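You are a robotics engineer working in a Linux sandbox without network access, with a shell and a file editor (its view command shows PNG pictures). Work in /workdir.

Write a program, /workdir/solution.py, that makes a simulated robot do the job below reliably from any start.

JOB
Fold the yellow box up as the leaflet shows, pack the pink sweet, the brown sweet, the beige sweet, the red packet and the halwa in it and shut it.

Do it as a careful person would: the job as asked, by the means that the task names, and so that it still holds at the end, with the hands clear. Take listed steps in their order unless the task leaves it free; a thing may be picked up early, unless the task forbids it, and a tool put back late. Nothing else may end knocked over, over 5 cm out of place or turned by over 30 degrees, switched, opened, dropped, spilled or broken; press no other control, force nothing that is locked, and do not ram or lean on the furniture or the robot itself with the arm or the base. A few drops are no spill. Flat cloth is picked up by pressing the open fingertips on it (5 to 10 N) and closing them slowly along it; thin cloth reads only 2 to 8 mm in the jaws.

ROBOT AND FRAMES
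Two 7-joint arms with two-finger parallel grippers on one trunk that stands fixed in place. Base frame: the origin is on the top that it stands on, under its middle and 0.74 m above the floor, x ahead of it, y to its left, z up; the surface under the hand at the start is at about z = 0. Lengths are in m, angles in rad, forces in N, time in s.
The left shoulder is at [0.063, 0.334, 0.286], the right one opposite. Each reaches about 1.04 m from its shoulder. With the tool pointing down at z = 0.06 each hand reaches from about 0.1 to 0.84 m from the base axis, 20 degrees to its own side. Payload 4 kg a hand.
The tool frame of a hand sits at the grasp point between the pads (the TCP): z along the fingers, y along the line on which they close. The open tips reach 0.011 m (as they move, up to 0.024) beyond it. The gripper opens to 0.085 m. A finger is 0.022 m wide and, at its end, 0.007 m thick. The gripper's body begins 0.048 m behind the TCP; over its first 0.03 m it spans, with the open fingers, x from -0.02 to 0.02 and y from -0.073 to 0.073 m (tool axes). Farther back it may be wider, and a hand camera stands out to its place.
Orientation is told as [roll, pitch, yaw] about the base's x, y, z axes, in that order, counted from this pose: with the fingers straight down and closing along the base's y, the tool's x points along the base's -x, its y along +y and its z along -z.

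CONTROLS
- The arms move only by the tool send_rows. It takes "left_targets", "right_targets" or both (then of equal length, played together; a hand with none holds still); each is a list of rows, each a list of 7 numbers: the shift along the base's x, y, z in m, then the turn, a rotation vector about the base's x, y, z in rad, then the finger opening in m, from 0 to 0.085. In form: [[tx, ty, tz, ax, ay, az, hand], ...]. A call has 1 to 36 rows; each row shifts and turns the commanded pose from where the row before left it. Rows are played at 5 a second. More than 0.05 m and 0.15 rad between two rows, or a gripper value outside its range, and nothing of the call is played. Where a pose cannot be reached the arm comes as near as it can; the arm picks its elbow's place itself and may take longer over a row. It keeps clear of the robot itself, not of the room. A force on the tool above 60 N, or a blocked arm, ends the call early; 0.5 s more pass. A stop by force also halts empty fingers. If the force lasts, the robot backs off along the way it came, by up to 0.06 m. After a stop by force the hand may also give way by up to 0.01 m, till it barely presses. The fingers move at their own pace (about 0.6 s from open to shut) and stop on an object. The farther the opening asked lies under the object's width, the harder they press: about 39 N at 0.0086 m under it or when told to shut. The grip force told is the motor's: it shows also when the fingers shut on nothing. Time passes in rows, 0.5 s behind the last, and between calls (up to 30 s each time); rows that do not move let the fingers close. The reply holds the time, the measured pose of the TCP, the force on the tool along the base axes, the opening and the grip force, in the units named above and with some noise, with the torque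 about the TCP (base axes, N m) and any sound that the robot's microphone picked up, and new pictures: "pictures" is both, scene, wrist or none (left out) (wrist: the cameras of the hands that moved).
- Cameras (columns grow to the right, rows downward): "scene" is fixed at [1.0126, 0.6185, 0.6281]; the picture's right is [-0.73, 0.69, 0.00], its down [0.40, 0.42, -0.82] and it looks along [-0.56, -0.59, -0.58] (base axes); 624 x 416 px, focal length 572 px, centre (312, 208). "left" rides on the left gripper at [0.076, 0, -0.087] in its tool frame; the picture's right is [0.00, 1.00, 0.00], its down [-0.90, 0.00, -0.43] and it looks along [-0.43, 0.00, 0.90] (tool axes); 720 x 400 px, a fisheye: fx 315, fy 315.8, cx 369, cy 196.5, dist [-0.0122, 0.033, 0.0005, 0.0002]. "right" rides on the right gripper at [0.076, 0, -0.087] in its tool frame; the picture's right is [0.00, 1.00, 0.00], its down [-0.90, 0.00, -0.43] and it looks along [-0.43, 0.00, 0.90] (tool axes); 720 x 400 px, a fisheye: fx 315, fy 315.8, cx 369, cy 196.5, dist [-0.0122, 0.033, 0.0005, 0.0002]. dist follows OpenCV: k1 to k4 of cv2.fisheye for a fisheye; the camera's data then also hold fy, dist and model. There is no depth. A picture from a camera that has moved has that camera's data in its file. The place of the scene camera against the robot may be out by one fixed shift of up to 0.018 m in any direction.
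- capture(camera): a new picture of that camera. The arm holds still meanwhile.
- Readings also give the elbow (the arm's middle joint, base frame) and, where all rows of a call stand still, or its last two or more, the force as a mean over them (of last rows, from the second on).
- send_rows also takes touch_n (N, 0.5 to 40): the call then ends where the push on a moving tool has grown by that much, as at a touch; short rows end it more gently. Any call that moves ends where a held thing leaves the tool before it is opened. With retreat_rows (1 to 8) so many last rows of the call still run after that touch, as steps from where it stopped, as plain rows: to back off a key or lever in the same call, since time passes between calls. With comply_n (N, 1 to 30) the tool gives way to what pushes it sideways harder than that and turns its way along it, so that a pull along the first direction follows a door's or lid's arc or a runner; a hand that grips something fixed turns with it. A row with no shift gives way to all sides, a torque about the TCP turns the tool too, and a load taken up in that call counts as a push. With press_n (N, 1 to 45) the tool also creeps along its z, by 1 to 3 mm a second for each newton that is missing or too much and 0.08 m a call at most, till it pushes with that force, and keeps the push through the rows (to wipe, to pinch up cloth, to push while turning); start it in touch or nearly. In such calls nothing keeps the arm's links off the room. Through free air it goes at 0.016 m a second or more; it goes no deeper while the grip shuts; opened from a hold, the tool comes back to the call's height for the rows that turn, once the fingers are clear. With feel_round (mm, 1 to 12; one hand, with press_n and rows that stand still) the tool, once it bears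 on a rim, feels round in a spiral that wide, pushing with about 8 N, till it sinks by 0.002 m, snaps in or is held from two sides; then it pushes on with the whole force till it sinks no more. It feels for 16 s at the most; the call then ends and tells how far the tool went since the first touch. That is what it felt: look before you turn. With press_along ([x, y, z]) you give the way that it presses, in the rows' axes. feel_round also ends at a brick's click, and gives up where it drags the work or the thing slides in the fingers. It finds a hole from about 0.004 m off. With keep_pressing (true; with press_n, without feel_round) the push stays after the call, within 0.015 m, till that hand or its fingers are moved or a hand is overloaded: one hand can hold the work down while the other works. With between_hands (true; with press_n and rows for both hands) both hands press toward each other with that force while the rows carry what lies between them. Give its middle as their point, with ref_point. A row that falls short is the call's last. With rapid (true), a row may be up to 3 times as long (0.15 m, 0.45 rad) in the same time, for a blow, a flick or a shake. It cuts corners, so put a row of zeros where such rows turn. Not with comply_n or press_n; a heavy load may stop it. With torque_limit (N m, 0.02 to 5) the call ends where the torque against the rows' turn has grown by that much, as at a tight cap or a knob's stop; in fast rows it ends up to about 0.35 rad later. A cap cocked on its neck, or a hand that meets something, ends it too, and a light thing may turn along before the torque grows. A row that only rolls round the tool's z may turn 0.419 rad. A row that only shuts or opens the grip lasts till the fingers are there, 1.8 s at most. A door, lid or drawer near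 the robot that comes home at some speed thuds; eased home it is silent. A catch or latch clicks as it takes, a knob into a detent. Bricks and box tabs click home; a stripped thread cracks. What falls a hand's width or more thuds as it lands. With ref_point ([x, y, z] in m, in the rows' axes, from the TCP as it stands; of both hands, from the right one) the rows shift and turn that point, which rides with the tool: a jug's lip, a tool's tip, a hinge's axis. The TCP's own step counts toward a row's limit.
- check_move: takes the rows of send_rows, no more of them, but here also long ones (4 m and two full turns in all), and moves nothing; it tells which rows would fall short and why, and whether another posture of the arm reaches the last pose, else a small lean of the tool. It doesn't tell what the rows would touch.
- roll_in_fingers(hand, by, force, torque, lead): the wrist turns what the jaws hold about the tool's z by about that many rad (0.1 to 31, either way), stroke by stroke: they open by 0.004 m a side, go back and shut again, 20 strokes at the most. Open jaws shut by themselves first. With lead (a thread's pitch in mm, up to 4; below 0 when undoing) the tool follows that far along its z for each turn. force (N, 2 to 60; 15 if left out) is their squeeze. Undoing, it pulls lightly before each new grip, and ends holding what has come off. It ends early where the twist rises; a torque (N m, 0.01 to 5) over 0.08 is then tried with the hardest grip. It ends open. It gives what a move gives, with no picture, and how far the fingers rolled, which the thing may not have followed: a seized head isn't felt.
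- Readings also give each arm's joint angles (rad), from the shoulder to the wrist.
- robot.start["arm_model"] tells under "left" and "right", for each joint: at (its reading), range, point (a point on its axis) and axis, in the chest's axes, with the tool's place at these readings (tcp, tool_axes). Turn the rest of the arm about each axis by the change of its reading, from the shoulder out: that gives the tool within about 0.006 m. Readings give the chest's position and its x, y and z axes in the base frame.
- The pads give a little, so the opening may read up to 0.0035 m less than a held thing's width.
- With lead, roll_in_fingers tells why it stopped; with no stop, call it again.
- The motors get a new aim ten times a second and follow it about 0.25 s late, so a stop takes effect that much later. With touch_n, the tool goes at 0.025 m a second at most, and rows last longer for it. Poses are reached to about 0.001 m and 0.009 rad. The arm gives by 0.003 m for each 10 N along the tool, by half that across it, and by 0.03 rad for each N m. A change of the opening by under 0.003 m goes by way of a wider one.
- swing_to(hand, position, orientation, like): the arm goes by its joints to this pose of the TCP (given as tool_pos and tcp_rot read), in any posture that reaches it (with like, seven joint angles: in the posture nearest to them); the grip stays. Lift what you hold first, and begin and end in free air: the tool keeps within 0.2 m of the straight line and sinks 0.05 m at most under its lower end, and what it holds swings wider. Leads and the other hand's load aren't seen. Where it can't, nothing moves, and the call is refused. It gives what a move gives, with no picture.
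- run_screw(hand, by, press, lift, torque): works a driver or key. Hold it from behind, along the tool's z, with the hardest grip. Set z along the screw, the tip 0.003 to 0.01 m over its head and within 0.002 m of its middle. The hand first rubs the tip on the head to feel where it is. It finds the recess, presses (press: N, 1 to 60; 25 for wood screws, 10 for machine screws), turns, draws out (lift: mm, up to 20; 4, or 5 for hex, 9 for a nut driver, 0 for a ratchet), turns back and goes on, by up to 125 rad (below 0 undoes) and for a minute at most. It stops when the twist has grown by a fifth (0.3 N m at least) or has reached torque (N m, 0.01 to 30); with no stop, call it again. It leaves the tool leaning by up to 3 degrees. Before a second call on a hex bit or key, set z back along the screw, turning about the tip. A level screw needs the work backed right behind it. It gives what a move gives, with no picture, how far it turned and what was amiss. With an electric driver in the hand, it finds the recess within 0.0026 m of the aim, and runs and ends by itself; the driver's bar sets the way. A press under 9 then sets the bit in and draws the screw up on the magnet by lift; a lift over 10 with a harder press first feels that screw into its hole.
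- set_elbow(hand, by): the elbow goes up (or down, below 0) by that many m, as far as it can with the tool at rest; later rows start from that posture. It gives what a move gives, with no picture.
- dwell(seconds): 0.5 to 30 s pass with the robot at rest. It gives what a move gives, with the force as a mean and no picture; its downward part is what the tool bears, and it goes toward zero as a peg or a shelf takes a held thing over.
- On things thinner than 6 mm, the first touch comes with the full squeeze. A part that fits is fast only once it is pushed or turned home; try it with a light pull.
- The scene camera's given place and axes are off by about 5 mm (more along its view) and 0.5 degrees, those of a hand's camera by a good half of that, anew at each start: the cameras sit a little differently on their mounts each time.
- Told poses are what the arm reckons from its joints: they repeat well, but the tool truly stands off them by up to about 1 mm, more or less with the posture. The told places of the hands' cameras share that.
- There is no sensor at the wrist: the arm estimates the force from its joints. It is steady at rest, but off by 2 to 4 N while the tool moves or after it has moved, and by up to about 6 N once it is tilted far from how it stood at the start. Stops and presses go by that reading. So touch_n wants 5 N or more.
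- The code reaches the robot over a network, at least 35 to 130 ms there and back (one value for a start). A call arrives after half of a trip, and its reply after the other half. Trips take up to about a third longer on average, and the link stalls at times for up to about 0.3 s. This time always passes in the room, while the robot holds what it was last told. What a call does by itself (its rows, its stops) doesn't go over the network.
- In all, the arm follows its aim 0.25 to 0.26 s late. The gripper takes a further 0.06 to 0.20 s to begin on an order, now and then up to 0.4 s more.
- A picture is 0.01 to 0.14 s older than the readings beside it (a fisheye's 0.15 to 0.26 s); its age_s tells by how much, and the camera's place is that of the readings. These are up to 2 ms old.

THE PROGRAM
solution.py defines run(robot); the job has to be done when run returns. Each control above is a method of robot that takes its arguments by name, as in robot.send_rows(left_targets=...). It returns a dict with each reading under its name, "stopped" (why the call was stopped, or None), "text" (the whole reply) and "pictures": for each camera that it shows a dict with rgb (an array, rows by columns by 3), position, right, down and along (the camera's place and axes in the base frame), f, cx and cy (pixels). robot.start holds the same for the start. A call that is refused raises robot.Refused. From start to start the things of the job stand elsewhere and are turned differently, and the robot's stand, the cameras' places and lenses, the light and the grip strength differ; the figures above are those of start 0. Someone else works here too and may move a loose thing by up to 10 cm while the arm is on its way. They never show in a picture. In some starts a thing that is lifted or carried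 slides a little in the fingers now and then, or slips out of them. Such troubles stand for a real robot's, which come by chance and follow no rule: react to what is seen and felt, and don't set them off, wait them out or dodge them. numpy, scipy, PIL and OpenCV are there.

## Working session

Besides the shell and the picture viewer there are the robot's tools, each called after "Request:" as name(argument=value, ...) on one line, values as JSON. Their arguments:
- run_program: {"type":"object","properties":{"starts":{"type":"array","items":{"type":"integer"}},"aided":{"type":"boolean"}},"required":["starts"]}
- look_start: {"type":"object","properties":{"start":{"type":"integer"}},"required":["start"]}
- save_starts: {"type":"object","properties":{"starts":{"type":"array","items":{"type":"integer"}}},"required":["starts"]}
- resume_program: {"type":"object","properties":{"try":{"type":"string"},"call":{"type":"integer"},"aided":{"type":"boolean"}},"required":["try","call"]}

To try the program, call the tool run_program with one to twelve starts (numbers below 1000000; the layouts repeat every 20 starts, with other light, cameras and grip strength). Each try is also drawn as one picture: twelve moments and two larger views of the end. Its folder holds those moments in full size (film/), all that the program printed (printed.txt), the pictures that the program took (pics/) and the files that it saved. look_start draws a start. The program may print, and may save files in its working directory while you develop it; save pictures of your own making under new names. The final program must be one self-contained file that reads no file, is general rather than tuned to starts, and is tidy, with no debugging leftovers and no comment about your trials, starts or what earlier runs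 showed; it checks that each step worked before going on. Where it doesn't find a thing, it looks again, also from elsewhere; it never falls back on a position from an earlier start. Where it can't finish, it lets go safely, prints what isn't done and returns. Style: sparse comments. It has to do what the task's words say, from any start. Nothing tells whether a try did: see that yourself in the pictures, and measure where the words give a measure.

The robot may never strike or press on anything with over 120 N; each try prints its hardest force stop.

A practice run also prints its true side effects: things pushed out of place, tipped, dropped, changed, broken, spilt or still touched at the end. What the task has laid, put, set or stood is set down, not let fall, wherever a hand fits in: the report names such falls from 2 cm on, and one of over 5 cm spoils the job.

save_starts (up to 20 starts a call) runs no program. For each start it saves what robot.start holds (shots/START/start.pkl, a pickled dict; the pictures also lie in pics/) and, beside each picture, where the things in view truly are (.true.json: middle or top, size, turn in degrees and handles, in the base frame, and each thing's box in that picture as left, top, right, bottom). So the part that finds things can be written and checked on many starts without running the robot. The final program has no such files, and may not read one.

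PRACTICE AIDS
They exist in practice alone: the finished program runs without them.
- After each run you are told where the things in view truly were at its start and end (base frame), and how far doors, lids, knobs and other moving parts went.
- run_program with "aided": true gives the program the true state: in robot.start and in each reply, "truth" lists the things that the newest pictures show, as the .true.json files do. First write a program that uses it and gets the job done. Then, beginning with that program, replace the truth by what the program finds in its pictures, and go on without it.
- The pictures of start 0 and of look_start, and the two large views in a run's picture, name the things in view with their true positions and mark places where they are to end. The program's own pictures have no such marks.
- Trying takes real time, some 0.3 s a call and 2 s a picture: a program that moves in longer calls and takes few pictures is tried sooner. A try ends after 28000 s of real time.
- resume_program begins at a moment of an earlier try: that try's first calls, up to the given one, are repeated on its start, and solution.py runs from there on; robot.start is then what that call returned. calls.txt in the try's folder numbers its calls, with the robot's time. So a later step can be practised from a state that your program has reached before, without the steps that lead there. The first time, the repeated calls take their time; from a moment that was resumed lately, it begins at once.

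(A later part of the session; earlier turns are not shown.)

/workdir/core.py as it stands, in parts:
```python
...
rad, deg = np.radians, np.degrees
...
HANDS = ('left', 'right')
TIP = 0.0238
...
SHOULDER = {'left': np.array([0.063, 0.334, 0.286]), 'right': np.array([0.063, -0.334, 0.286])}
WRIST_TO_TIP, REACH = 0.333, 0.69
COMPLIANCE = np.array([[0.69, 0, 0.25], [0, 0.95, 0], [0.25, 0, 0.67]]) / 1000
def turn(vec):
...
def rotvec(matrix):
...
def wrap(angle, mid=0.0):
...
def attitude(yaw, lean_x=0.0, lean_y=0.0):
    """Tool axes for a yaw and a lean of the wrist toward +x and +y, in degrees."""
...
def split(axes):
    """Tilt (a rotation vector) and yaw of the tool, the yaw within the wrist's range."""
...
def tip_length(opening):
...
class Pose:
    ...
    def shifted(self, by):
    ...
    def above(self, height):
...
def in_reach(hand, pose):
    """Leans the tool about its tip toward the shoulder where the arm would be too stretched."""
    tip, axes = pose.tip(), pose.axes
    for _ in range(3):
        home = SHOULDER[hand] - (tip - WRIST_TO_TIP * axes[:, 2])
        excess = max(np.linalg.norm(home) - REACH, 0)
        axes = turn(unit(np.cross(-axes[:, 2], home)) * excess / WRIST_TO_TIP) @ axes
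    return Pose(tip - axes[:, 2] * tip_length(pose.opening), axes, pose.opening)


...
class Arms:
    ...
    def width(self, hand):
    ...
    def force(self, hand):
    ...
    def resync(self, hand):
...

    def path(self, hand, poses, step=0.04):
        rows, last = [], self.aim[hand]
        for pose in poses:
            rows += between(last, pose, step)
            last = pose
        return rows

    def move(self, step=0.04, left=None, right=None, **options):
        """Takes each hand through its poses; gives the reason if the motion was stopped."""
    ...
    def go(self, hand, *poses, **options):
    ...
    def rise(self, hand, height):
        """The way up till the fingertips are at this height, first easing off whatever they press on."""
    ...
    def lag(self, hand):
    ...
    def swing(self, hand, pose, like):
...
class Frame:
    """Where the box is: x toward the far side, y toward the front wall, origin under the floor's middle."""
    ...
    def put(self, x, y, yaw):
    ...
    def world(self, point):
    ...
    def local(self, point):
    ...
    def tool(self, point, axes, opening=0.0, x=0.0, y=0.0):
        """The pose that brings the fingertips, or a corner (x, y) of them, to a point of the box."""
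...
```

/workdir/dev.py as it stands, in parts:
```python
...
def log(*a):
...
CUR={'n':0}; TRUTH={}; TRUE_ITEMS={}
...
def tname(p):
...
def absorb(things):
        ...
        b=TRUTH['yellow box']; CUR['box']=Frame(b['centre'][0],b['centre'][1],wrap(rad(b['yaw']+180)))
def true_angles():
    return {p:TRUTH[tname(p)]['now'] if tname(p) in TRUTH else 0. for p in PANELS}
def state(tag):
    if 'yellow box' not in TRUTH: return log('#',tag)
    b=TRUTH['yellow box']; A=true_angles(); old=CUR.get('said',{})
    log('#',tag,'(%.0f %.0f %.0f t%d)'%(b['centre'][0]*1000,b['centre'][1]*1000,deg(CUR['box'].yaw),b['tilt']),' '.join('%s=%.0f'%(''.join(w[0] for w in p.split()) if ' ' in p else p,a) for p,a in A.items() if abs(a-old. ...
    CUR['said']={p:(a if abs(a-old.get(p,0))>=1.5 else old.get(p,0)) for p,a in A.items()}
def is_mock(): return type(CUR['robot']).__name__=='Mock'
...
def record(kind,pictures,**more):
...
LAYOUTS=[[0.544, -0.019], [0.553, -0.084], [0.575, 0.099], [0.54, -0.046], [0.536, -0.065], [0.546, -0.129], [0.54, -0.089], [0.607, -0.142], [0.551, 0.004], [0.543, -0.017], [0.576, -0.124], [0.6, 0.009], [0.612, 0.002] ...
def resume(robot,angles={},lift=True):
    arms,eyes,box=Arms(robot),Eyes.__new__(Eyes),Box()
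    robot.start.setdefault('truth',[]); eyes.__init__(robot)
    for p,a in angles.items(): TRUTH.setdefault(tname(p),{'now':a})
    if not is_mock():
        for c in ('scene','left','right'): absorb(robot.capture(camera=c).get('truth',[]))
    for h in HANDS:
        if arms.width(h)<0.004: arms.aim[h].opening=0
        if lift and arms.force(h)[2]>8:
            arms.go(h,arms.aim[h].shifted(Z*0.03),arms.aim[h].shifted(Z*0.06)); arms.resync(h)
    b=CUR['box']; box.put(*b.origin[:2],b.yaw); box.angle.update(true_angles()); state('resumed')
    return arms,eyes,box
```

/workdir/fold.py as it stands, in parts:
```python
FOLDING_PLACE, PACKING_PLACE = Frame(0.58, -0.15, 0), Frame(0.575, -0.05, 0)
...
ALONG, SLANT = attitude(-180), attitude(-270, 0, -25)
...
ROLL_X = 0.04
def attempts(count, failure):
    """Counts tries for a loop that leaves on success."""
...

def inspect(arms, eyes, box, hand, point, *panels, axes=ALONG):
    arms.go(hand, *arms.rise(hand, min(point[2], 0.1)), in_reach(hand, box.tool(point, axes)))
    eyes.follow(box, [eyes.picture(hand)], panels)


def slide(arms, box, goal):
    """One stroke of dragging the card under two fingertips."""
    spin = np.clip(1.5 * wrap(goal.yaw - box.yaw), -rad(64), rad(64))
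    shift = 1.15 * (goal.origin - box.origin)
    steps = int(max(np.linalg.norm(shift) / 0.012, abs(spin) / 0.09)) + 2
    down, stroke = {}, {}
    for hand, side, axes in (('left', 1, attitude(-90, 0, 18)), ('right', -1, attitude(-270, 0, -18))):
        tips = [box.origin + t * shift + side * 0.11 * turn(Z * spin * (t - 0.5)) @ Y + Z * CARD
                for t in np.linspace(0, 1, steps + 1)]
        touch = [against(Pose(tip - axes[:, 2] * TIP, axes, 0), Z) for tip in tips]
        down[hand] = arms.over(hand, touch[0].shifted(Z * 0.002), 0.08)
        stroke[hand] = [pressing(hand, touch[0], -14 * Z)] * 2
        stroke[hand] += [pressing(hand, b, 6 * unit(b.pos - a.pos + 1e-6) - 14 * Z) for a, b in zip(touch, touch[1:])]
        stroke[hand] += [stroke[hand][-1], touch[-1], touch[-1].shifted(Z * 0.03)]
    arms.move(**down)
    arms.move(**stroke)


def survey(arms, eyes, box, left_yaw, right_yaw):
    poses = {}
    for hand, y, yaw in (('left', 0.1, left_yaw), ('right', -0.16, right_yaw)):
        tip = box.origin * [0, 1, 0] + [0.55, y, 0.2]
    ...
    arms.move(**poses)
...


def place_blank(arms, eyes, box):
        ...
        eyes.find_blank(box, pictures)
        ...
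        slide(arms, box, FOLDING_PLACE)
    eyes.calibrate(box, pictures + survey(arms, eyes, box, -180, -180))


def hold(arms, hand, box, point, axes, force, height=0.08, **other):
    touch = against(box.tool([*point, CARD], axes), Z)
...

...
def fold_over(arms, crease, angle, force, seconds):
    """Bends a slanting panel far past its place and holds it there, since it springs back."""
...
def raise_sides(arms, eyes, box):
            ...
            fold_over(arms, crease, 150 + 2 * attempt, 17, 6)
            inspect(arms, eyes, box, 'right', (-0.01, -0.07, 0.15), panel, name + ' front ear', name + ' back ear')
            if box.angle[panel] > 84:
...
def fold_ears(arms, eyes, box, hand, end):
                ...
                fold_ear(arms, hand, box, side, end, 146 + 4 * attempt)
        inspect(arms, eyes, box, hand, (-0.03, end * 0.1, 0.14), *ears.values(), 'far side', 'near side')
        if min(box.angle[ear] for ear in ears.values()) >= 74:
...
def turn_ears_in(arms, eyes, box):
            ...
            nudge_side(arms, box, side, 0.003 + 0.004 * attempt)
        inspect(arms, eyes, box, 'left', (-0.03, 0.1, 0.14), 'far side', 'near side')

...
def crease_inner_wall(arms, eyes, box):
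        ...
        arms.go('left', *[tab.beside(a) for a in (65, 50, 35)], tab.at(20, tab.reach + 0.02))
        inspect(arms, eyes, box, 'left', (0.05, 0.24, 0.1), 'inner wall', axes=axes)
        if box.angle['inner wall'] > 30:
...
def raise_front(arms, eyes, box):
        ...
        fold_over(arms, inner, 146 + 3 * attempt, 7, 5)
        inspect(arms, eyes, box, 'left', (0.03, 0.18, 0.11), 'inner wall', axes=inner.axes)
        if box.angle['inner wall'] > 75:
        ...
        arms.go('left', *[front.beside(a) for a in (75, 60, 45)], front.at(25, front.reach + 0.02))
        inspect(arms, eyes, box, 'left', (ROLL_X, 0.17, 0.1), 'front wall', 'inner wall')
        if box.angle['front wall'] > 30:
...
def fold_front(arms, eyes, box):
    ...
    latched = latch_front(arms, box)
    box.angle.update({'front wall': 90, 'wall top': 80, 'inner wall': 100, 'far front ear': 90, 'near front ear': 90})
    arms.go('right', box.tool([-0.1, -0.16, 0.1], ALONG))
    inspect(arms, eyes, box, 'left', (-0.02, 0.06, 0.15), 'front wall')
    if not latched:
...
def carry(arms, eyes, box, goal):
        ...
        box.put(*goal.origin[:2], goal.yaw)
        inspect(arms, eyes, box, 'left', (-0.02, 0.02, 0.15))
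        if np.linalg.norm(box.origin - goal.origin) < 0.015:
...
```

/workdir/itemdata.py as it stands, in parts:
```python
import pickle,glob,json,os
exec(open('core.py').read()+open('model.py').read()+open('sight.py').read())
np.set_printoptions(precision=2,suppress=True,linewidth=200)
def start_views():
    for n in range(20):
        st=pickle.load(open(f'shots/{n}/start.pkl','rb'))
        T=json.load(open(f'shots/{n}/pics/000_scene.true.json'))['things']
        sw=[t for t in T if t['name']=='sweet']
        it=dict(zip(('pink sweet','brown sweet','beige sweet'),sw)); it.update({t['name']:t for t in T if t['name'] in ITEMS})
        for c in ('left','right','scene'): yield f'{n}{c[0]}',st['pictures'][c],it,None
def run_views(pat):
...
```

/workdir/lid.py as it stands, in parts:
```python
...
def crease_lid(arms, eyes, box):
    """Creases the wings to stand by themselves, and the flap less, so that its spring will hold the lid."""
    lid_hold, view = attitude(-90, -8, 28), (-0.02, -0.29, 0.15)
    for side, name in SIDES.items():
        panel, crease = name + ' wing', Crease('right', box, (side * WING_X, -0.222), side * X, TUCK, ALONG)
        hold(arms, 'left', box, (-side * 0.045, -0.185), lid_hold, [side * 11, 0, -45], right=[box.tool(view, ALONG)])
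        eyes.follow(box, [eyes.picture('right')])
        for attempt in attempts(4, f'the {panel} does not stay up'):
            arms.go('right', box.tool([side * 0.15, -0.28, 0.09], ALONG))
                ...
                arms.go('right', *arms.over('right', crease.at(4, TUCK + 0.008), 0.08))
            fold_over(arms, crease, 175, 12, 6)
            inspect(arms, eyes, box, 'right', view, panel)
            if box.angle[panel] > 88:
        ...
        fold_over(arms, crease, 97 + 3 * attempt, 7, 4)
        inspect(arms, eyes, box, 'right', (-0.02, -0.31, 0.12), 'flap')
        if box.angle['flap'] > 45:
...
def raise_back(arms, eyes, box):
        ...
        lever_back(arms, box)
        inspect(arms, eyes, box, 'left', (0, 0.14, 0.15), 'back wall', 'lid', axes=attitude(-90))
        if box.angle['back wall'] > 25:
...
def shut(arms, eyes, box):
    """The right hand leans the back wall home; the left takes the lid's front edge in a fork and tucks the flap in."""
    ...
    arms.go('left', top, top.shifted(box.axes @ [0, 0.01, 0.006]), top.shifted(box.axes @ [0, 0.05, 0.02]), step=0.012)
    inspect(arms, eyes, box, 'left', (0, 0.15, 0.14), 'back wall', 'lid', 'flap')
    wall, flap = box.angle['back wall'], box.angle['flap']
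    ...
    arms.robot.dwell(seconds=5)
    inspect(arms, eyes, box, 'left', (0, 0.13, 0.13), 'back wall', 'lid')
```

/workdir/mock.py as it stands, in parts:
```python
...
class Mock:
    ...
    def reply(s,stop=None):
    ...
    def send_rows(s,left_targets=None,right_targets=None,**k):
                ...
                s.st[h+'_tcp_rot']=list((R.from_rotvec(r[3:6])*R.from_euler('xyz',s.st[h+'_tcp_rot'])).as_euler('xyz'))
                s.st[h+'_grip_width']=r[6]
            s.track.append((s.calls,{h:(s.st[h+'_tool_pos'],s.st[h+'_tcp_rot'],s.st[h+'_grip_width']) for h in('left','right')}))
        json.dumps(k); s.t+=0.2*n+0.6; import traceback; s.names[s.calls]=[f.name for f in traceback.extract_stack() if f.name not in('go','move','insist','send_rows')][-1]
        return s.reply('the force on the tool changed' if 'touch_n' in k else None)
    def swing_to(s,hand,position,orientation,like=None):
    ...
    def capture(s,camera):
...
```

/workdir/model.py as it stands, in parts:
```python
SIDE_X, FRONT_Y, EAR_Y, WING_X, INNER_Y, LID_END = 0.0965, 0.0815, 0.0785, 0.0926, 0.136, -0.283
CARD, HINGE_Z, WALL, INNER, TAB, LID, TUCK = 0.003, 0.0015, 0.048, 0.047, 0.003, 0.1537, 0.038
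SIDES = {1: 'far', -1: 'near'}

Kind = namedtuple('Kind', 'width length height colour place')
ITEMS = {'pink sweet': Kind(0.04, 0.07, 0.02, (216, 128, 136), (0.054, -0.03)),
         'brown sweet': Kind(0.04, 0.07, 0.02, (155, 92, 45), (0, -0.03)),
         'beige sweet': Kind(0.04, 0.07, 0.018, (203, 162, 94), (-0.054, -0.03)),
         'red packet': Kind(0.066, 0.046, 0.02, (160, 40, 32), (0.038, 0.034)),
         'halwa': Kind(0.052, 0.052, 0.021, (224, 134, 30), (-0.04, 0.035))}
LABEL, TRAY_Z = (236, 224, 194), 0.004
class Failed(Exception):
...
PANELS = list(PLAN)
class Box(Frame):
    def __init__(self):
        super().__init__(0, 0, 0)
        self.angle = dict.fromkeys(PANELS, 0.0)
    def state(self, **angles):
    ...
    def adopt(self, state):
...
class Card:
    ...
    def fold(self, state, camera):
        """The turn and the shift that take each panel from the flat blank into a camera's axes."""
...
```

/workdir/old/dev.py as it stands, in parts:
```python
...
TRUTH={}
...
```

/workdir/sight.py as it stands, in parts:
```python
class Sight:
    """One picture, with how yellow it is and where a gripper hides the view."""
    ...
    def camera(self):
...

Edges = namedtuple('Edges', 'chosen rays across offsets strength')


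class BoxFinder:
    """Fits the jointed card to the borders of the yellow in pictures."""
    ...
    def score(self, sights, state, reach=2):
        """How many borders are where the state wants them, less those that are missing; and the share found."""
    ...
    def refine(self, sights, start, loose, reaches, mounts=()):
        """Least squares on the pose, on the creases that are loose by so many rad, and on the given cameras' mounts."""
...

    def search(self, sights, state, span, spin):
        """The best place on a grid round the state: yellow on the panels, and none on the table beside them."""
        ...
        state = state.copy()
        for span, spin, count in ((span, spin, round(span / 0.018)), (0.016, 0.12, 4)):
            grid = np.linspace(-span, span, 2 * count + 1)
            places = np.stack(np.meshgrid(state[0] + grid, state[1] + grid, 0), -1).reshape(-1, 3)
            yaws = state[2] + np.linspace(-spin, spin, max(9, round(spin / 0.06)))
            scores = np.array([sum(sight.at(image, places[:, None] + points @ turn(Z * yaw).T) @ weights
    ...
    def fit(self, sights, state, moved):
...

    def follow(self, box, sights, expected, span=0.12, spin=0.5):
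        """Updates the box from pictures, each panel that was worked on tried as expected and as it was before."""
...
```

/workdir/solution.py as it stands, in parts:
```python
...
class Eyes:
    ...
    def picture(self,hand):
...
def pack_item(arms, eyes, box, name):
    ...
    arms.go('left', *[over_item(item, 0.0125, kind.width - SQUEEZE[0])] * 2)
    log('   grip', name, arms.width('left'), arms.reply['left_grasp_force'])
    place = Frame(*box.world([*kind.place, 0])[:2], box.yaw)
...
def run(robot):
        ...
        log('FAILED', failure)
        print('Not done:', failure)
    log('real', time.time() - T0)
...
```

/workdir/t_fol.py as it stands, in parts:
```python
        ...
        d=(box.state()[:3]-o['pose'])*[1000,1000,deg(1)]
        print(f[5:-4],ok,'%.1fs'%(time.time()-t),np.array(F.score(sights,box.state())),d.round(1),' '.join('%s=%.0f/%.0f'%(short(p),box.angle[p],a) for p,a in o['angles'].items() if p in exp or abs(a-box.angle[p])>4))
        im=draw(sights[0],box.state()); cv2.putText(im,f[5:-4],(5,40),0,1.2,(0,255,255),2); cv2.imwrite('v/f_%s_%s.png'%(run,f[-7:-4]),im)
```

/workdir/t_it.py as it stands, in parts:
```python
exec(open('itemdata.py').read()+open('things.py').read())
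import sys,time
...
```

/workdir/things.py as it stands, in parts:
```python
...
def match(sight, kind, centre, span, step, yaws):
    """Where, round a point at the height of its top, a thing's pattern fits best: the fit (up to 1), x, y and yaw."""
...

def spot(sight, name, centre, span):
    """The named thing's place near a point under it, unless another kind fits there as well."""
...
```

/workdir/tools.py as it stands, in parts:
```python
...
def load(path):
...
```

View /workdir/v/a.png

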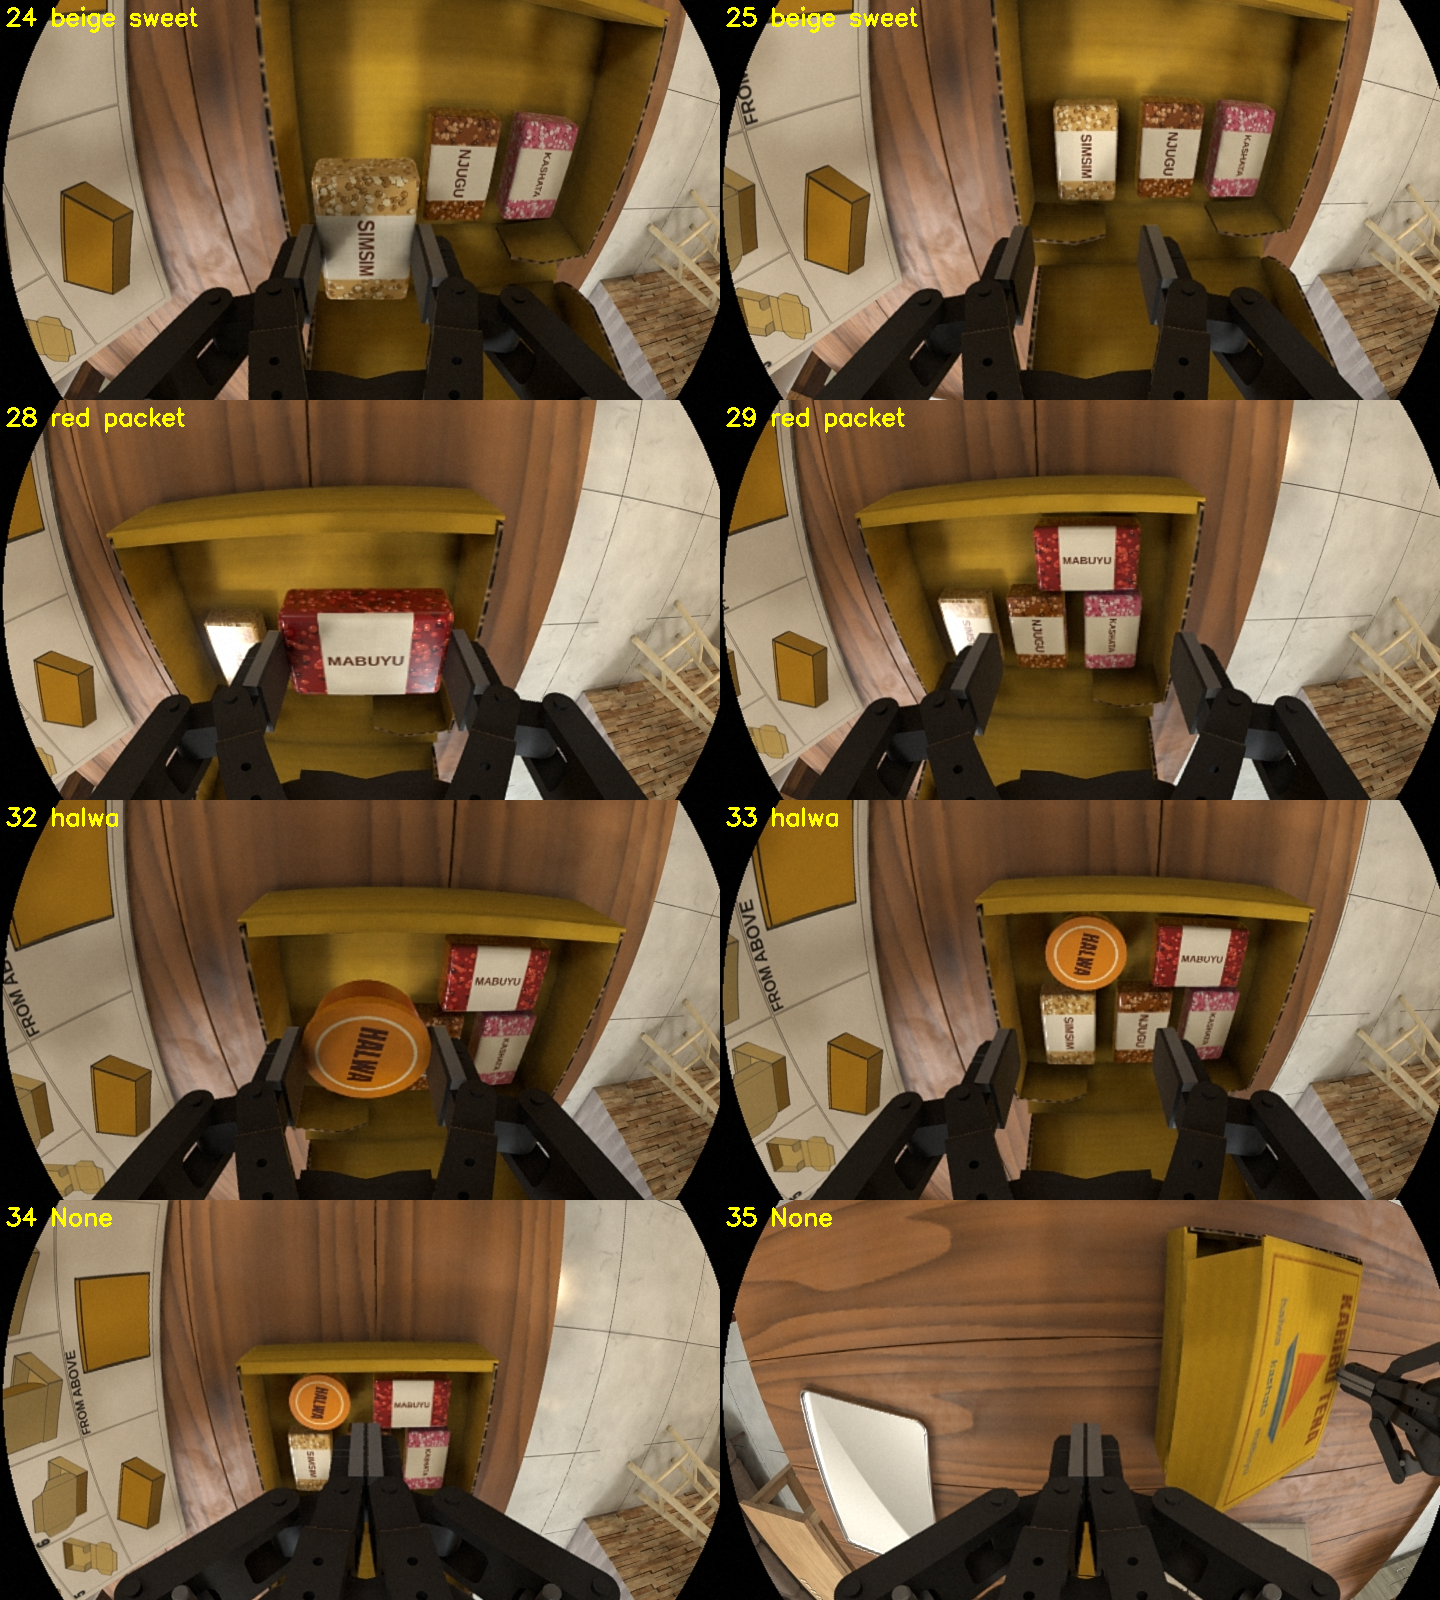

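```bash
cd /workdir && mkdir -p old/v035 && cp *.py *.sh old/v035/ && cat > /tmp/a.py <<'E'
exec(open('itemdata.py').read())
import time
F=BoxFinder()
for n in range(20):
    st=pickle.load(open(f'shots/{n}/start.pkl','rb'))
    b=json.load(open(f'shots/{n}/pics/000_scene.true.json'))['things'][0]
    s=Sight(st['pictures']['scene'],np.zeros(6)); t=time.time()
    box=Box(); box.put(0.55,-0.02,0)
    s0=F.search([s],box.state(),0.25,np.pi); t1=time.time()
    s1=F.fit([s],s0,{})
    tr=np.array([*b['centre'][:2],rad(b['yaw']+180)])
    e=lambda q:np.r_[(q[:2]-tr[:2])*1000,deg(wrap(q[2]-tr[2]))].round(1)
    print(n,e(s0),e(s1),np.array(F.score([s],s1)),'%.1f %.1f'%(t1-t,time.time()-t1))
E
python3 /tmp/a.py
```

```text
0 [  2.  -10.9  -0.7] [ 3.1 -7.6  0.3] [230.32   0.99] 0.6 0.0
1 [ -7.  -19.4   0.1] [ -9.4 -15.5  -0.2] [397.99   0.99] 0.5 0.0
2 [ 86.1 103.3 178.9] [ 88.1 111.3 177.4] [23.46  0.55] 0.5 0.0
3 [10.   4.1  0.1] [12.   6.6 -0.7] [327.88   0.99] 0.5 0.0
4 [ -7.9 -22.4   0.6] [ -4.3 -17.4   0.3] [223.32   0.97] 0.5 0.0
5 [-13.9   9.9   0.1] [-12.6  10.3  -0.2] [268.92   0.99] 0.5 0.0
6 [ 10.  -10.4  -1.1] [ 8.7 -2.5 -0.7] [245.59   0.99] 0.5 0.0
7 [-3.4  5.   0.9] [-3.4 12.2 -0.3] [218.11   0.98] 0.5 0.0
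8 [ -1.  -16.   -0.7] [-2.7 -7.6 -0.2] [222.47   0.99] 0.5 0.0
9 [-1.  14.9  0.5] [-3.1 16.7  0.7] [317.48   0.99] 0.5 0.0
10 [-8.1  4.9  1. ] [-8.   5.9  0.3] [232.46   0.99] 0.5 0.0
11 [-6.3 -3.1  1. ] [-3.4 -3.1 -0.4] [267.88   0.99] 0.5 0.0
12 [ 17.4 -18.   -0.1] [ 15.1 -10.7  -0.1] [239.91   0.98] 0.6 0.0
13 [  3.9 -29.   -0.3] [  6.8 -21.2  -0.5] [254.18   0.99] 0.5 0.0
14 [-4.  -8.4  1.4] [-2.7 -7.6  0.7] [337.97   0.98] 0.5 0.0
15 [ -0.3 -28.1  -0.1] [ -0.9 -25.2   0.9] [225.47   0.98] 0.5 0.0
16 [-7.1 13.9 -0.6] [-8.  11.5 -0.3] [256.68   0.94] 0.5 0.0
17 [-11.3 -15.    0. ] [-11.6 -12.9   0.2] [322.93   0.99] 0.5 0.0
18 [13.7 -4.9 -0. ] [12.1 -4.7  0.3] [293.56   0.99] 0.5 0.0
19 [-4.4  6.6  0.8] [-2.8  7.6 -0.2] [263.62   0.98] 0.5 0.0
```

```bash
cd /workdir && python3 - <<'E'
s=open('sight.py').read()
a=s.index("    def follow(self, box")
s=s[:a]+'''    def follow(self, box, sights, expected, searches=(None, NEARBY, ANYWHERE)):
        """Updates the box from pictures, trying the panels that were worked on as expected and as they were before."""
        starts = [box.state(**expected), box.state()][:1 + bool(expected)]
        for area in searches:
            guesses = starts if not area else [self.search(sights, start + np.eye(len(start))[2] * spin, area.span)
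                                               for start in starts for spin in area.spins]
            fits = [self.fit(sights, guess, expected) for guess in guesses]
            (_, share), best = max(((self.score(sights, state), state) for state in fits), key=lambda pair: pair[0])
            log('   follow', area and area.span, round(share, 2))
            if share > 0.7:
                box.adopt(best)
                return True
        return False
'''
s=s.replace('''Edges = namedtuple('Edges', 'chosen rays across offsets strength')
''','''Edges = namedtuple('Edges', 'chosen rays across offsets strength')
Area = namedtuple('Area', 'span spins')
NEARBY, ANYWHERE = Area(0.12, [0]), Area(0.25, rad(range(0, 360, 60)))
''')
s=s.replace("def search(self, sights, state, span, spin):","def search(self, sights, state, span):").replace("((span, spin, round(span / 0.018)), (0.016, 0.12, 4))","((span, 0.52, round(span / 0.018)), (0.016, 0.12, 4))")
s=s.replace("np.linspace(-spin, spin, max(9, round(spin / 0.06)))","np.linspace(-spin, spin, 9)")
open('sight.py','w').write(s)
s=open('things.py').read()
a=s.index("def spot(")
s=s[:a]+'''def spot(sight, name, centre, span, least=0.8):
    """Where the named thing lies near a point of its underside, unless another kind fits there better."""
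    def near(kind, x, y, *grid):
        return match(sight, kind, (x, y, centre[2] + kind.height), *grid)

    _, x, y, yaw = near(ITEMS[name], *centre[:2], span, 0.003, rad(range(0, 180, 12)))
    fit, x, y, yaw = near(ITEMS[name], x, y, 0.005, 0.001, yaw + rad(range(-9, 10, 2)))
    rival = max(near(kind, x, y, 0.008, 0.002, [yaw, yaw + np.pi / 2])[0] for other, kind in ITEMS.items() if other != name)
    spotted(sight, name, centre, span, fit, rival, x, y, yaw)
    if fit > max(least - 0.15 * (name == 'halwa'), rival - 0.8 + least):
        return Frame(x, y, yaw)


class Eyes(BoxFinder):
    def __init__(self, robot):
        super().__init__()
        self.robot, self.mounts = robot, {camera: np.zeros(6) for camera in (*HANDS, 'scene')}

    def look(self, camera):
        return Sight(self.robot.capture(camera=camera)['pictures'][camera], self.mounts[camera])

    def calibrate(self, box, sights):
        """Learns from several views of the flat blank how the hands' cameras sit on their mounts."""
        state = self.refine(sights, box.state(), 0, (14, 6))
        box.adopt(self.refine(sights, state, 0, (8, 4, 3, 2), [self.mounts[hand] for hand in HANDS]))
'''
open('things.py','w').write(s)

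s=open('core.py').read()
s=s.replace("WRIST_TO_TIP, REACH = 0.333, 0.69","WRIST_TO_TIP, REACH = 0.333, (0.25, 0.69)")
s=s.replace('''    """Leans the tool about its tip toward the shoulder where the arm would be too stretched."""''','''    """Leans the tool about its tip where the arm would be too stretched or too folded."""''')
s=s.replace("excess = max(np.linalg.norm(home) - REACH, 0)","excess = np.linalg.norm(home) - np.clip(np.linalg.norm(home), *REACH)")
s=s.replace('''    def path(self''','''    def trim(self, hand):
        """In free air, takes out any offset that a pose out of reach has left between the aim and the tool."""
        if np.linalg.norm(self.lag(hand)) > 0.0025 or np.linalg.norm(rotvec(self.pose(hand).axes @ self.aim[hand].axes.T)) > 0.03:
            self.resync(hand)

    def path(self''')
open('core.py','w').write(s)

s=open('fold.py').read()
s=s.replace("SIDES = {1: 'far', -1: 'near'}\n","")
a=s.index("def inspect("); b=s.index("def slide(")
s=s[:a]+'''def inspect(arms, eyes, box, hand, y, expected={}, height=0.17, axes=ALONG, x=-0.01):
    """Looks where the box is and how the panels that were worked on stand, from other places if need be."""
    for dx, dy, dz in ((0, 0, 0), (0.03, 0.03, 0.03), (-0.02, -0.02, 0.08)):
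        view = box.tool([x + dx, y + dy * (1 if hand == 'left' else -1), height + dz], axes)
        arms.go(hand, *arms.rise(hand, 0.1), in_reach(hand, view))
        arms.trim(hand)
        if eyes.follow(box, [eyes.look(hand)], expected, (None, NEARBY)):
            return
    if not eyes.follow(box, [eyes.look(camera) for camera in (hand, 'scene')], expected, (NEARBY, ANYWHERE)):
        raise Failed('the box cannot be made out')


'''+s[b:]
s=s.replace('''    arms.move(**stroke)
''','''    arms.move(**stroke)
    box.put(*goal.origin[:2], box.yaw + spin / 1.5)
''')
a=s.index("def survey("); b=s.index("def hold(")
s=s[:a]+'''def survey(arms, eyes, box, yaws, height=0.2):
    poses = {}
    for hand, y, yaw in zip(HANDS, (0.05, -0.17), yaws):
        tip = box.origin * [0, 1, 0] + [0.55, y, height]
        poses[hand] = arms.rise(hand, 0.08) + [in_reach(hand, Pose(tip + Z * TIP, attitude(yaw), 0))]
    arms.move(**poses)
    for hand in HANDS:
        arms.trim(hand)
    return [eyes.look(hand) for hand in HANDS]


def place_blank(arms, eyes, box):
    eyes.follow(box, [eyes.look('scene')], {}, [ANYWHERE])
    seen = True
    for _ in attempts(12, 'the blank cannot be found or slid to a free place'):
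        sights = survey(arms, eyes, box, (-90, -270), 0.2 if seen else 0.28)
        seen = eyes.follow(box, sights, {})
        if not seen:
            eyes.follow(box, [eyes.look('scene')], {}, [ANYWHERE])
        elif np.linalg.norm(box.origin - FOLDING_PLACE.origin) < 0.008 and abs(box.yaw) < rad(3):
            break
        else:
            slide(arms, box, FOLDING_PLACE)
    eyes.calibrate(box, sights + survey(arms, eyes, box, (-180, -180)))


'''+s[b:]
s=s.replace("inspect(arms, eyes, box, 'right', (-0.01, -0.07, 0.15), panel, name + ' front ear', name + ' back ear')","inspect(arms, eyes, box, 'right', -0.08, {panel: 88, name + ' front ear': -30, name + ' back ear': -65})")
s=s.replace("inspect(arms, eyes, box, hand, (-0.03, end * 0.1, 0.14), *ears.values(), 'far side', 'near side')","inspect(arms, eyes, box, hand, end * 0.1, {'far side': 85, 'near side': 85, **dict.fromkeys(ears.values(), 82)})")
s=s.replace("inspect(arms, eyes, box, 'left', (-0.03, 0.1, 0.14), 'far side', 'near side')","inspect(arms, eyes, box, 'left', 0.1, {'far side': 90, 'near side': 90})")
s=s.replace("inspect(arms, eyes, box, 'left', (0.05, 0.24, 0.1), 'inner wall', axes=axes)","inspect(arms, eyes, box, 'left', 0.15, {'inner wall': 43}, 0.13, attitude(-90), x=0.07)")
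s=s.replace("inspect(arms, eyes, box, 'left', (0.03, 0.18, 0.11), 'inner wall', axes=inner.axes)","inspect(arms, eyes, box, 'left', 0.14, {'inner wall': 84}, 0.13, inner.axes, x=0.03)")
s=s.replace("inspect(arms, eyes, box, 'left', (ROLL_X, 0.17, 0.1), 'front wall', 'inner wall')","inspect(arms, eyes, box, 'left', 0.17, {'front wall': 50, 'inner wall': 84})")
s=s.replace("""{'front wall': 90, 'wall top': 80, 'inner wall': 100, 'far front ear': 90, 'near front ear': 90}""","""{'front wall': 90, 'wall top': 85, 'inner wall': 95, 'far front ear': 90, 'near front ear': 90}""")
s=s.replace("inspect(arms, eyes, box, 'left', (-0.02, 0.06, 0.15), 'front wall')","inspect(arms, eyes, box, 'left', 0.04, {'front wall': 90})")
s=s.replace("inspect(arms, eyes, box, 'left', (-0.02, 0.02, 0.15))","inspect(arms, eyes, box, 'left', 0.02)")
open('fold.py','w').write(s)

s=open('lid.py').read()
s=s.replace("lid_hold, view = attitude(-90, -8, 28), (-0.02, -0.29, 0.15)","lid_hold = attitude(-90, -8, 28)")
s=s.replace('''right=[box.tool(view, ALONG)])
        eyes.follow(box, [eyes.picture('right')])
''','''right=[box.tool([-0.01, -0.29, 0.17], ALONG)])
        inspect(arms, eyes, box, 'right', -0.29)
''')
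s=s.replace("fold_over(arms, crease, 175, 12, 6)","fold_over(arms, crease, 168 + 2 * attempt, 12, 6)")
s=s.replace("inspect(arms, eyes, box, 'right', view, panel)","inspect(arms, eyes, box, 'right', -0.29, {panel: 98})")
s=s.replace("inspect(arms, eyes, box, 'right', (-0.02, -0.31, 0.12), 'flap')","inspect(arms, eyes, box, 'right', -0.31, {'flap': 59})")
s=s.replace("inspect(arms, eyes, box, 'left', (0, 0.14, 0.15), 'back wall', 'lid', axes=attitude(-90))","inspect(arms, eyes, box, 'left', 0.06, {'back wall': 42, 'lid': 43}, 0.2)")
s=s.replace("inspect(arms, eyes, box, 'left', (0, 0.15, 0.14), 'back wall', 'lid', 'flap')","inspect(arms, eyes, box, 'left', 0.13, {'back wall': 89, 'lid': 66})")
s=s.replace("inspect(arms, eyes, box, 'left', (0, 0.13, 0.13), 'back wall', 'lid')","box.angle['flap'] = 90\n    inspect(arms, eyes, box, 'left', 0.13, {'back wall': 89, 'lid': 90})")
open('lid.py','w').write(s)
E
cat > pack.py <<'E'


OVERVIEWS = [(0.48, 0.3), (0.45, 0.48), (0.55, 0.14), (0.55, -0.05), (0.38, 0.36), (0.58, 0.4), (0.4, 0.62)]
GRIP_Z, CARRY_Z = 0.0125, 0.072


def over_item(item, height, opening):
    """The left fingers on both sides of a thing, leaning toward their camera."""
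    axes = turn(Z * item.yaw) @ attitude(-90, 0, 8)
    return in_reach('left', Pose(item.origin + Z * height - axes[:, 2] * tip_length(opening), axes, opening))


def is_in(box, item):
    return bool(np.all(np.abs(box.local(item.origin)[:2]) < [SIDE_X, FRONT_Y]))


def face(box, name, item):
    """Turns a thing's frame so that the wrist keeps clear of the shoulder, or in the box of the lid."""
    out = item.origin - SHOULDER['left']
    best = box.yaw if is_in(box, item) else np.arctan2(out[1], out[0]) - rad(70)
    return Frame(*item.origin[:2], best if name == 'halwa' else best + wrap(2 * (item.yaw - best)) / 2)


class Packer:
    def __init__(self, arms, eyes, box):
        self.arms, self.eyes, self.box = arms, eyes, box
        self.seen, self.packed = {}, []

    def travel(self, pose, **options):
        """Goes over the standing lid's height only where the way needs it."""
        here = self.arms.aim['left']
        height = max(here.tip()[2], pose.tip()[2], CARRY_Z)
        return self.arms.go('left', here.above(height).opened(here.opening), pose.above(height), pose, **options)

    def search(self, name):
        for x, y in OVERVIEWS:
            self.travel(in_reach('left', Pose([x, y, 0.28], attitude(-90), 0.085)))
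            self.arms.trim('left')
            sight = self.eyes.look('left')
            for other in ITEMS:
                if other not in self.packed and other not in self.seen:
                    item = spot(sight, other, (x, y, TRAY_Z), 0.25)
                    if item:
                        self.seen[other] = item
            if name in self.seen:
                return
        raise Failed(f'the {name} is nowhere to be seen')

    def approach(self, name, height, opening, span):
        """Comes over the thing and looks again; tells whether it is still right under the fingers."""
        item = face(self.box, name, self.seen.pop(name))
        pose = over_item(item, height, opening)
        if np.linalg.norm((pose.tip() - self.arms.aim['left'].tip())[:2]) > 0.012:
            self.travel(pose)
        else:
            self.arms.go('left', pose)
        self.arms.trim('left')
        sight = self.eyes.look('left')
        centre = item.origin + Z * TRAY_Z
        now = spot(sight, name, centre, span) or spot(sight, name, centre, 0.008, 0.6)
        if now:
            self.seen[name] = now
            return np.linalg.norm(now.origin - item.origin) < 0.012

    def is_placed(self, name):
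        item = self.seen[name]
        off = self.box.local(item.origin)[:2] - ITEMS[name].place
        return np.all(np.abs(off) < 0.006) and (name == 'halwa' or abs(wrap(2 * (item.yaw - self.box.yaw))) < rad(12))

    def holds(self, name):
        return self.arms.reply['left_grasp_force'] > 2 and abs(self.arms.width('left') - ITEMS[name].width) < 0.005

    def grasp(self, name, opening):
        arms, item = self.arms, face(self.box, name, self.seen[name])
        arms.go('left', over_item(item, 0.034, opening))
        if not arms.go('left', over_item(item, GRIP_Z, opening), step=0.005, touch_n=9):
            for squeeze in (0.0015, 0.0025):
                arms.go('left', *[over_item(item, GRIP_Z, ITEMS[name].width - squeeze)] * 3)
                log('   grip', name, arms.width('left'), arms.reply['left_grasp_force'])
                if self.holds(name):
                    return True
        self.let_go(opening)

    def let_go(self, opening):
        here = self.arms.aim['left']
        opened = Pose(here.tip() - here.axes[:, 2] * tip_length(opening), here.axes, opening)
        self.arms.go('left', opened, opened, opened.shifted(Z * 0.02), opened.above(0.1))

    def put_in(self, name):
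        """Carries the thing over the wall, allows for how it sits in the fingers, and sets it down."""
        arms, kind, grip = self.arms, ITEMS[name], self.arms.aim['left'].opening
        place = Frame(*self.box.world([*kind.place, 0])[:2], self.box.yaw)
        if self.travel(over_item(place, CARRY_Z, grip), step=0.03) or not self.holds(name):
            self.seen.pop(name)
            return self.let_go(kind.width + 0.006)
        sight = self.eyes.look('left')
        self.eyes.follow(self.box, [sight], {}, [None])
        held = spot(sight, name, place.origin + Z * (CARRY_Z - GRIP_Z + TRAY_Z), 0.025, 0.6)
        shift = (held.origin - place.origin) @ place.axes[:, 1] if held else 0
        self.seen[name] = Frame(*self.box.world([*kind.place, 0])[:2], self.box.yaw)
        aim = Frame(*self.seen[name].world(-shift * Y)[:2], self.box.yaw)
        log('   shift', round(shift * 1000, 1))
        arms.go('left', over_item(aim, CARRY_Z, grip))
        arms.go('left', over_item(aim, GRIP_Z - TRAY_Z + CARD - 0.001, grip), step=0.005, touch_n=7)
        self.let_go(kind.width + 0.006)

    def pack(self, name):
        for attempt in attempts(12, f'the {name} cannot be put in the box'):
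            if name not in self.seen:
                self.search(name)
            room = 0.008 if is_in(self.box, self.seen[name]) or attempt % 4 == 3 else 0.022
            opening = min(0.085, ITEMS[name].width + room)
            if not self.approach(name, 0.1, opening, 0.12):
                continue
            if self.is_placed(name):
                self.packed.append(name)
                return
            if self.approach(name, 0.05, opening, 0.04) and self.grasp(name, opening):
                self.put_in(name)


def get_ready(arms):
    posture = [0.2, 0.5, 0, 1.5, 0, 1.2, -1.2]
    ready = Pose([0.5, 0.2, 0.27], attitude(-90), 0)
    arms.move(left=[arms.aim['left'].opened(0)], right=[Pose([0.52, -0.2, 0.26], attitude(-180), 0)])
    try:
        arms.swing('left', ready, posture)
    except arms.robot.Refused as e:
        log('REFUSED', e)
        arms.go('left', Pose([0.5, 0.3, 0.33], attitude(-45), 0))
        arms.swing('left', ready, posture)


def run(robot):
    arms, eyes, box = Arms(robot), Eyes(robot), Box()
    try:
        get_ready(arms)
        place_blank(arms, eyes, box)
        raise_sides(arms, eyes, box)
        turn_ears_in(arms, eyes, box)
        fold_front(arms, eyes, box)
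        carry(arms, eyes, box, PACKING_PLACE)
        crease_lid(arms, eyes, box)
        raise_back(arms, eyes, box)
        packer = Packer(arms, eyes, box)
        for name in ITEMS:
            packer.pack(name)
        shut(arms, eyes, box)
    except Failed as failure:
        log('FAILED', failure)
        print('Not done:', failure)
    log('real', time.time() - T0)
E
sed -i 's/super().__init__(0, 0, 0)/super().__init__(0.55, 0, 0)/' model.py
python3 - <<'E'
s=open('/workdir/dev.py').read()
a=s.index("def true_angles"); b=s.index("def state(tag)")
s=s[:a]+'''def true_angles():
    return {p:TRUTH[tname(p)].get('now',0.) if tname(p) in TRUTH and p!='floor' else 0. for p in PANELS}
def short(p): return ''.join(w[0] for w in p.split()) if ' ' in p else p
'''+s[b:]
a=s.index("def resume(")
s=s[:a]+'''def spotted(sight,name,centre,span,fit,rival,x,y,yaw):
    t=TRUE_ITEMS.get(name); e=''
    if t and 'truth' in CUR['robot'].start:
        c=t['centre']; d=turn(Z*-rad(t['yaw']))@[x-c[0],y-c[1],0]*1000
        e='err %.1f %.1f %.0f true (%.0f %.0f %.0f y%d t%d)'%(d[0],d[1],deg(wrap(2*(yaw-rad(t['yaw']+(0 if name=='red packet' else 90))))/2),*(np.array(c)*1000),t['yaw'],t['tilt'])
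    log('# spot',name,'span',span,'%.2f/%.2f'%(fit,rival),'at %.0f %.0f'%(x*1000,y*1000),e)
    if CUR.get('saved') is not sight: record('item',[sight.picture],name=name,mount=sight.mount.copy(),centre=centre,span=span); CUR['saved']=sight
'''
open('/workdir/dev.py','w').write(s)
E
cat > deveyes.py <<'E'
PlainEyes=Eyes
class Eyes(PlainEyes):
    def __init__(self,robot):
        super().__init__(robot); CUR['robot']=robot; absorb(robot.start.get('truth',[]))
    def look(self,camera):
        o=self.robot.capture(camera=camera)
        if not is_mock(): absorb(o.get('truth',[]))
        return Sight(dict(o['pictures'][camera],name=camera),self.mounts[camera])
    def report(self,tag,box,expected=()):
        if 'truth' not in self.robot.start:
            CUR['box']=Frame(*box.origin[:2],box.yaw)
            return log('#',tag,'(%.0f %.0f %.1f)'%(*(box.origin[:2]*1000),deg(box.yaw)),' '.join('%s=%.0f'%(short(p),box.angle[p]) for p in expected))
        b=CUR['box']; A=true_angles()
        log('#',tag,'(%.0f %.0f %.0f) err (%.1f %.1f %.1f)'%(*(b.origin[:2]*1000),deg(b.yaw),*((box.origin-b.origin)[:2]*1000),deg(wrap(box.yaw-b.yaw))),' '.join('%s=%.0f/%.0f'%(short(p),box.angle[p],a) for p,a in A.items() if p in expected or abs(a-box.angle[p])>6))
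    def calibrate(self,box,sights):
        if is_mock(): return
        record('calibrate',[s.picture for s in sights]); super().calibrate(box,sights); self.report('CAL',box); log('   mounts',*[np.r_[deg(m[:3]),m[3:]*1000].round(1) for m in self.mounts.values()])
    def follow(self,box,sights,expected,*more):
        if is_mock():
            CUR['k']=CUR.get('k',0)+1; box.angle.update(expected)
            if CUR['k']<3: box.put(*CUR['box'].origin[:2],CUR['box'].yaw)
            return True
        record('follow',[s.picture for s in sights],expected=dict(expected),before=box.state(),mounts=[s.mount.copy() for s in sights],more=[[a and tuple(a) for a in m] for m in more])
        ok=super().follow(box,sights,expected,*more); self.report('LOOK%d%s'%(CUR['n'],'' if ok else ' LOST'),box,expected)
        return ok
plain_spot=spot
def spot(sight,name,centre,span,*more):
    if not is_mock(): return plain_spot(sight,name,centre,span,*more)
    if span<0.13: return Frame(*centre[:2],CUR.get('yaw',0) if centre[1]>0.1 else 0)
    t=TRUE_ITEMS[name]; CUR['yaw']=rad(t['yaw']+90); return Frame(*t['centre'][:2],CUR['yaw'])
def resume(robot,source=None):
    """source: an earlier obs pickle that gives the mounts."""
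    arms,eyes,box=Arms(robot),Eyes(robot),Box()
    if not is_mock():
        for c in ('scene','left','right'): eyes.look(c)
    for h in HANDS:
        if arms.width(h)<0.004: arms.aim[h].opening=0
        if arms.force(h)[2]>8:
            arms.go(h,arms.aim[h].shifted(Z*0.03),arms.aim[h].shifted(Z*0.06)); arms.resync(h)
    if source:
        for h,m in zip(HANDS,source): eyes.mounts[h][:]=np.r_[rad(m[:3]),np.array(m[3:])/1000]
    b=CUR['box']; box.put(*b.origin[:2],b.yaw); box.angle.update(true_angles()); state('resumed')
    return arms,eyes,box
E
cat > build.sh <<'E'
cat core.py model.py sight.py things.py dev.py deveyes.py fold.py lid.py pack.py $EXP > solution.py && python3 mock.py ${1:-3}
E
sed -i "s/s.st\[h+'_grip_width'\]=r\[6\]/s.st[h+'_grip_width']=r[6]; s.st[h+'_grasp_force']=5/; s/return s.reply('the force on the tool changed' if 'touch_n' in k else None)/return s.reply()/" mock.py
sh build.sh 3; sh build.sh 11
```

```text
ok: t=521 calls=190 pics=46
call 22 fold_over gap 12 link link [ 0.609 -0.109  0.005] [ 0.506 -0.157  0.037]
call 47 prise gap 4 link body [0.594 0.03  0.023] [ 0.538 -0.025  0.003]
call 48 prise gap 2 link body [0.593 0.024 0.048] [ 0.538 -0.025  0.003]
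call 49 prise gap 14 link body [0.596 0.035 0.066] [ 0.538 -0.025  0.003]
ok: t=523 calls=190 pics=46
call 22 fold_over gap 12 link link [ 0.609 -0.109  0.005] [ 0.506 -0.157  0.037]
call 47 prise gap 4 link body [0.594 0.03  0.023] [ 0.538 -0.025  0.003]
call 48 prise gap 2 link body [0.593 0.024 0.048] [ 0.538 -0.025  0.003]
call 49 prise gap 14 link body [0.596 0.035 0.066] [ 0.538 -0.025  0.003]
```

```bash
cd /workdir && cat > exp.py <<'E'
def run(robot):
    arms, eyes, box = Arms(robot), Eyes(robot), Box()
    try:
        get_ready(arms)
        place_blank(arms, eyes, box)
        arms.go('right', box.tool([0,-0.3,0.17],ALONG))
        packer = Packer(arms, eyes, box)
        for name in ITEMS:
            packer.pack(name)
    except Failed as failure:
        log('FAILED', failure)
    log('real', time.time() - T0)
E
EXP=exp.py sh build.sh 7
```

```text
ok: t=133 calls=59 pics=28
```

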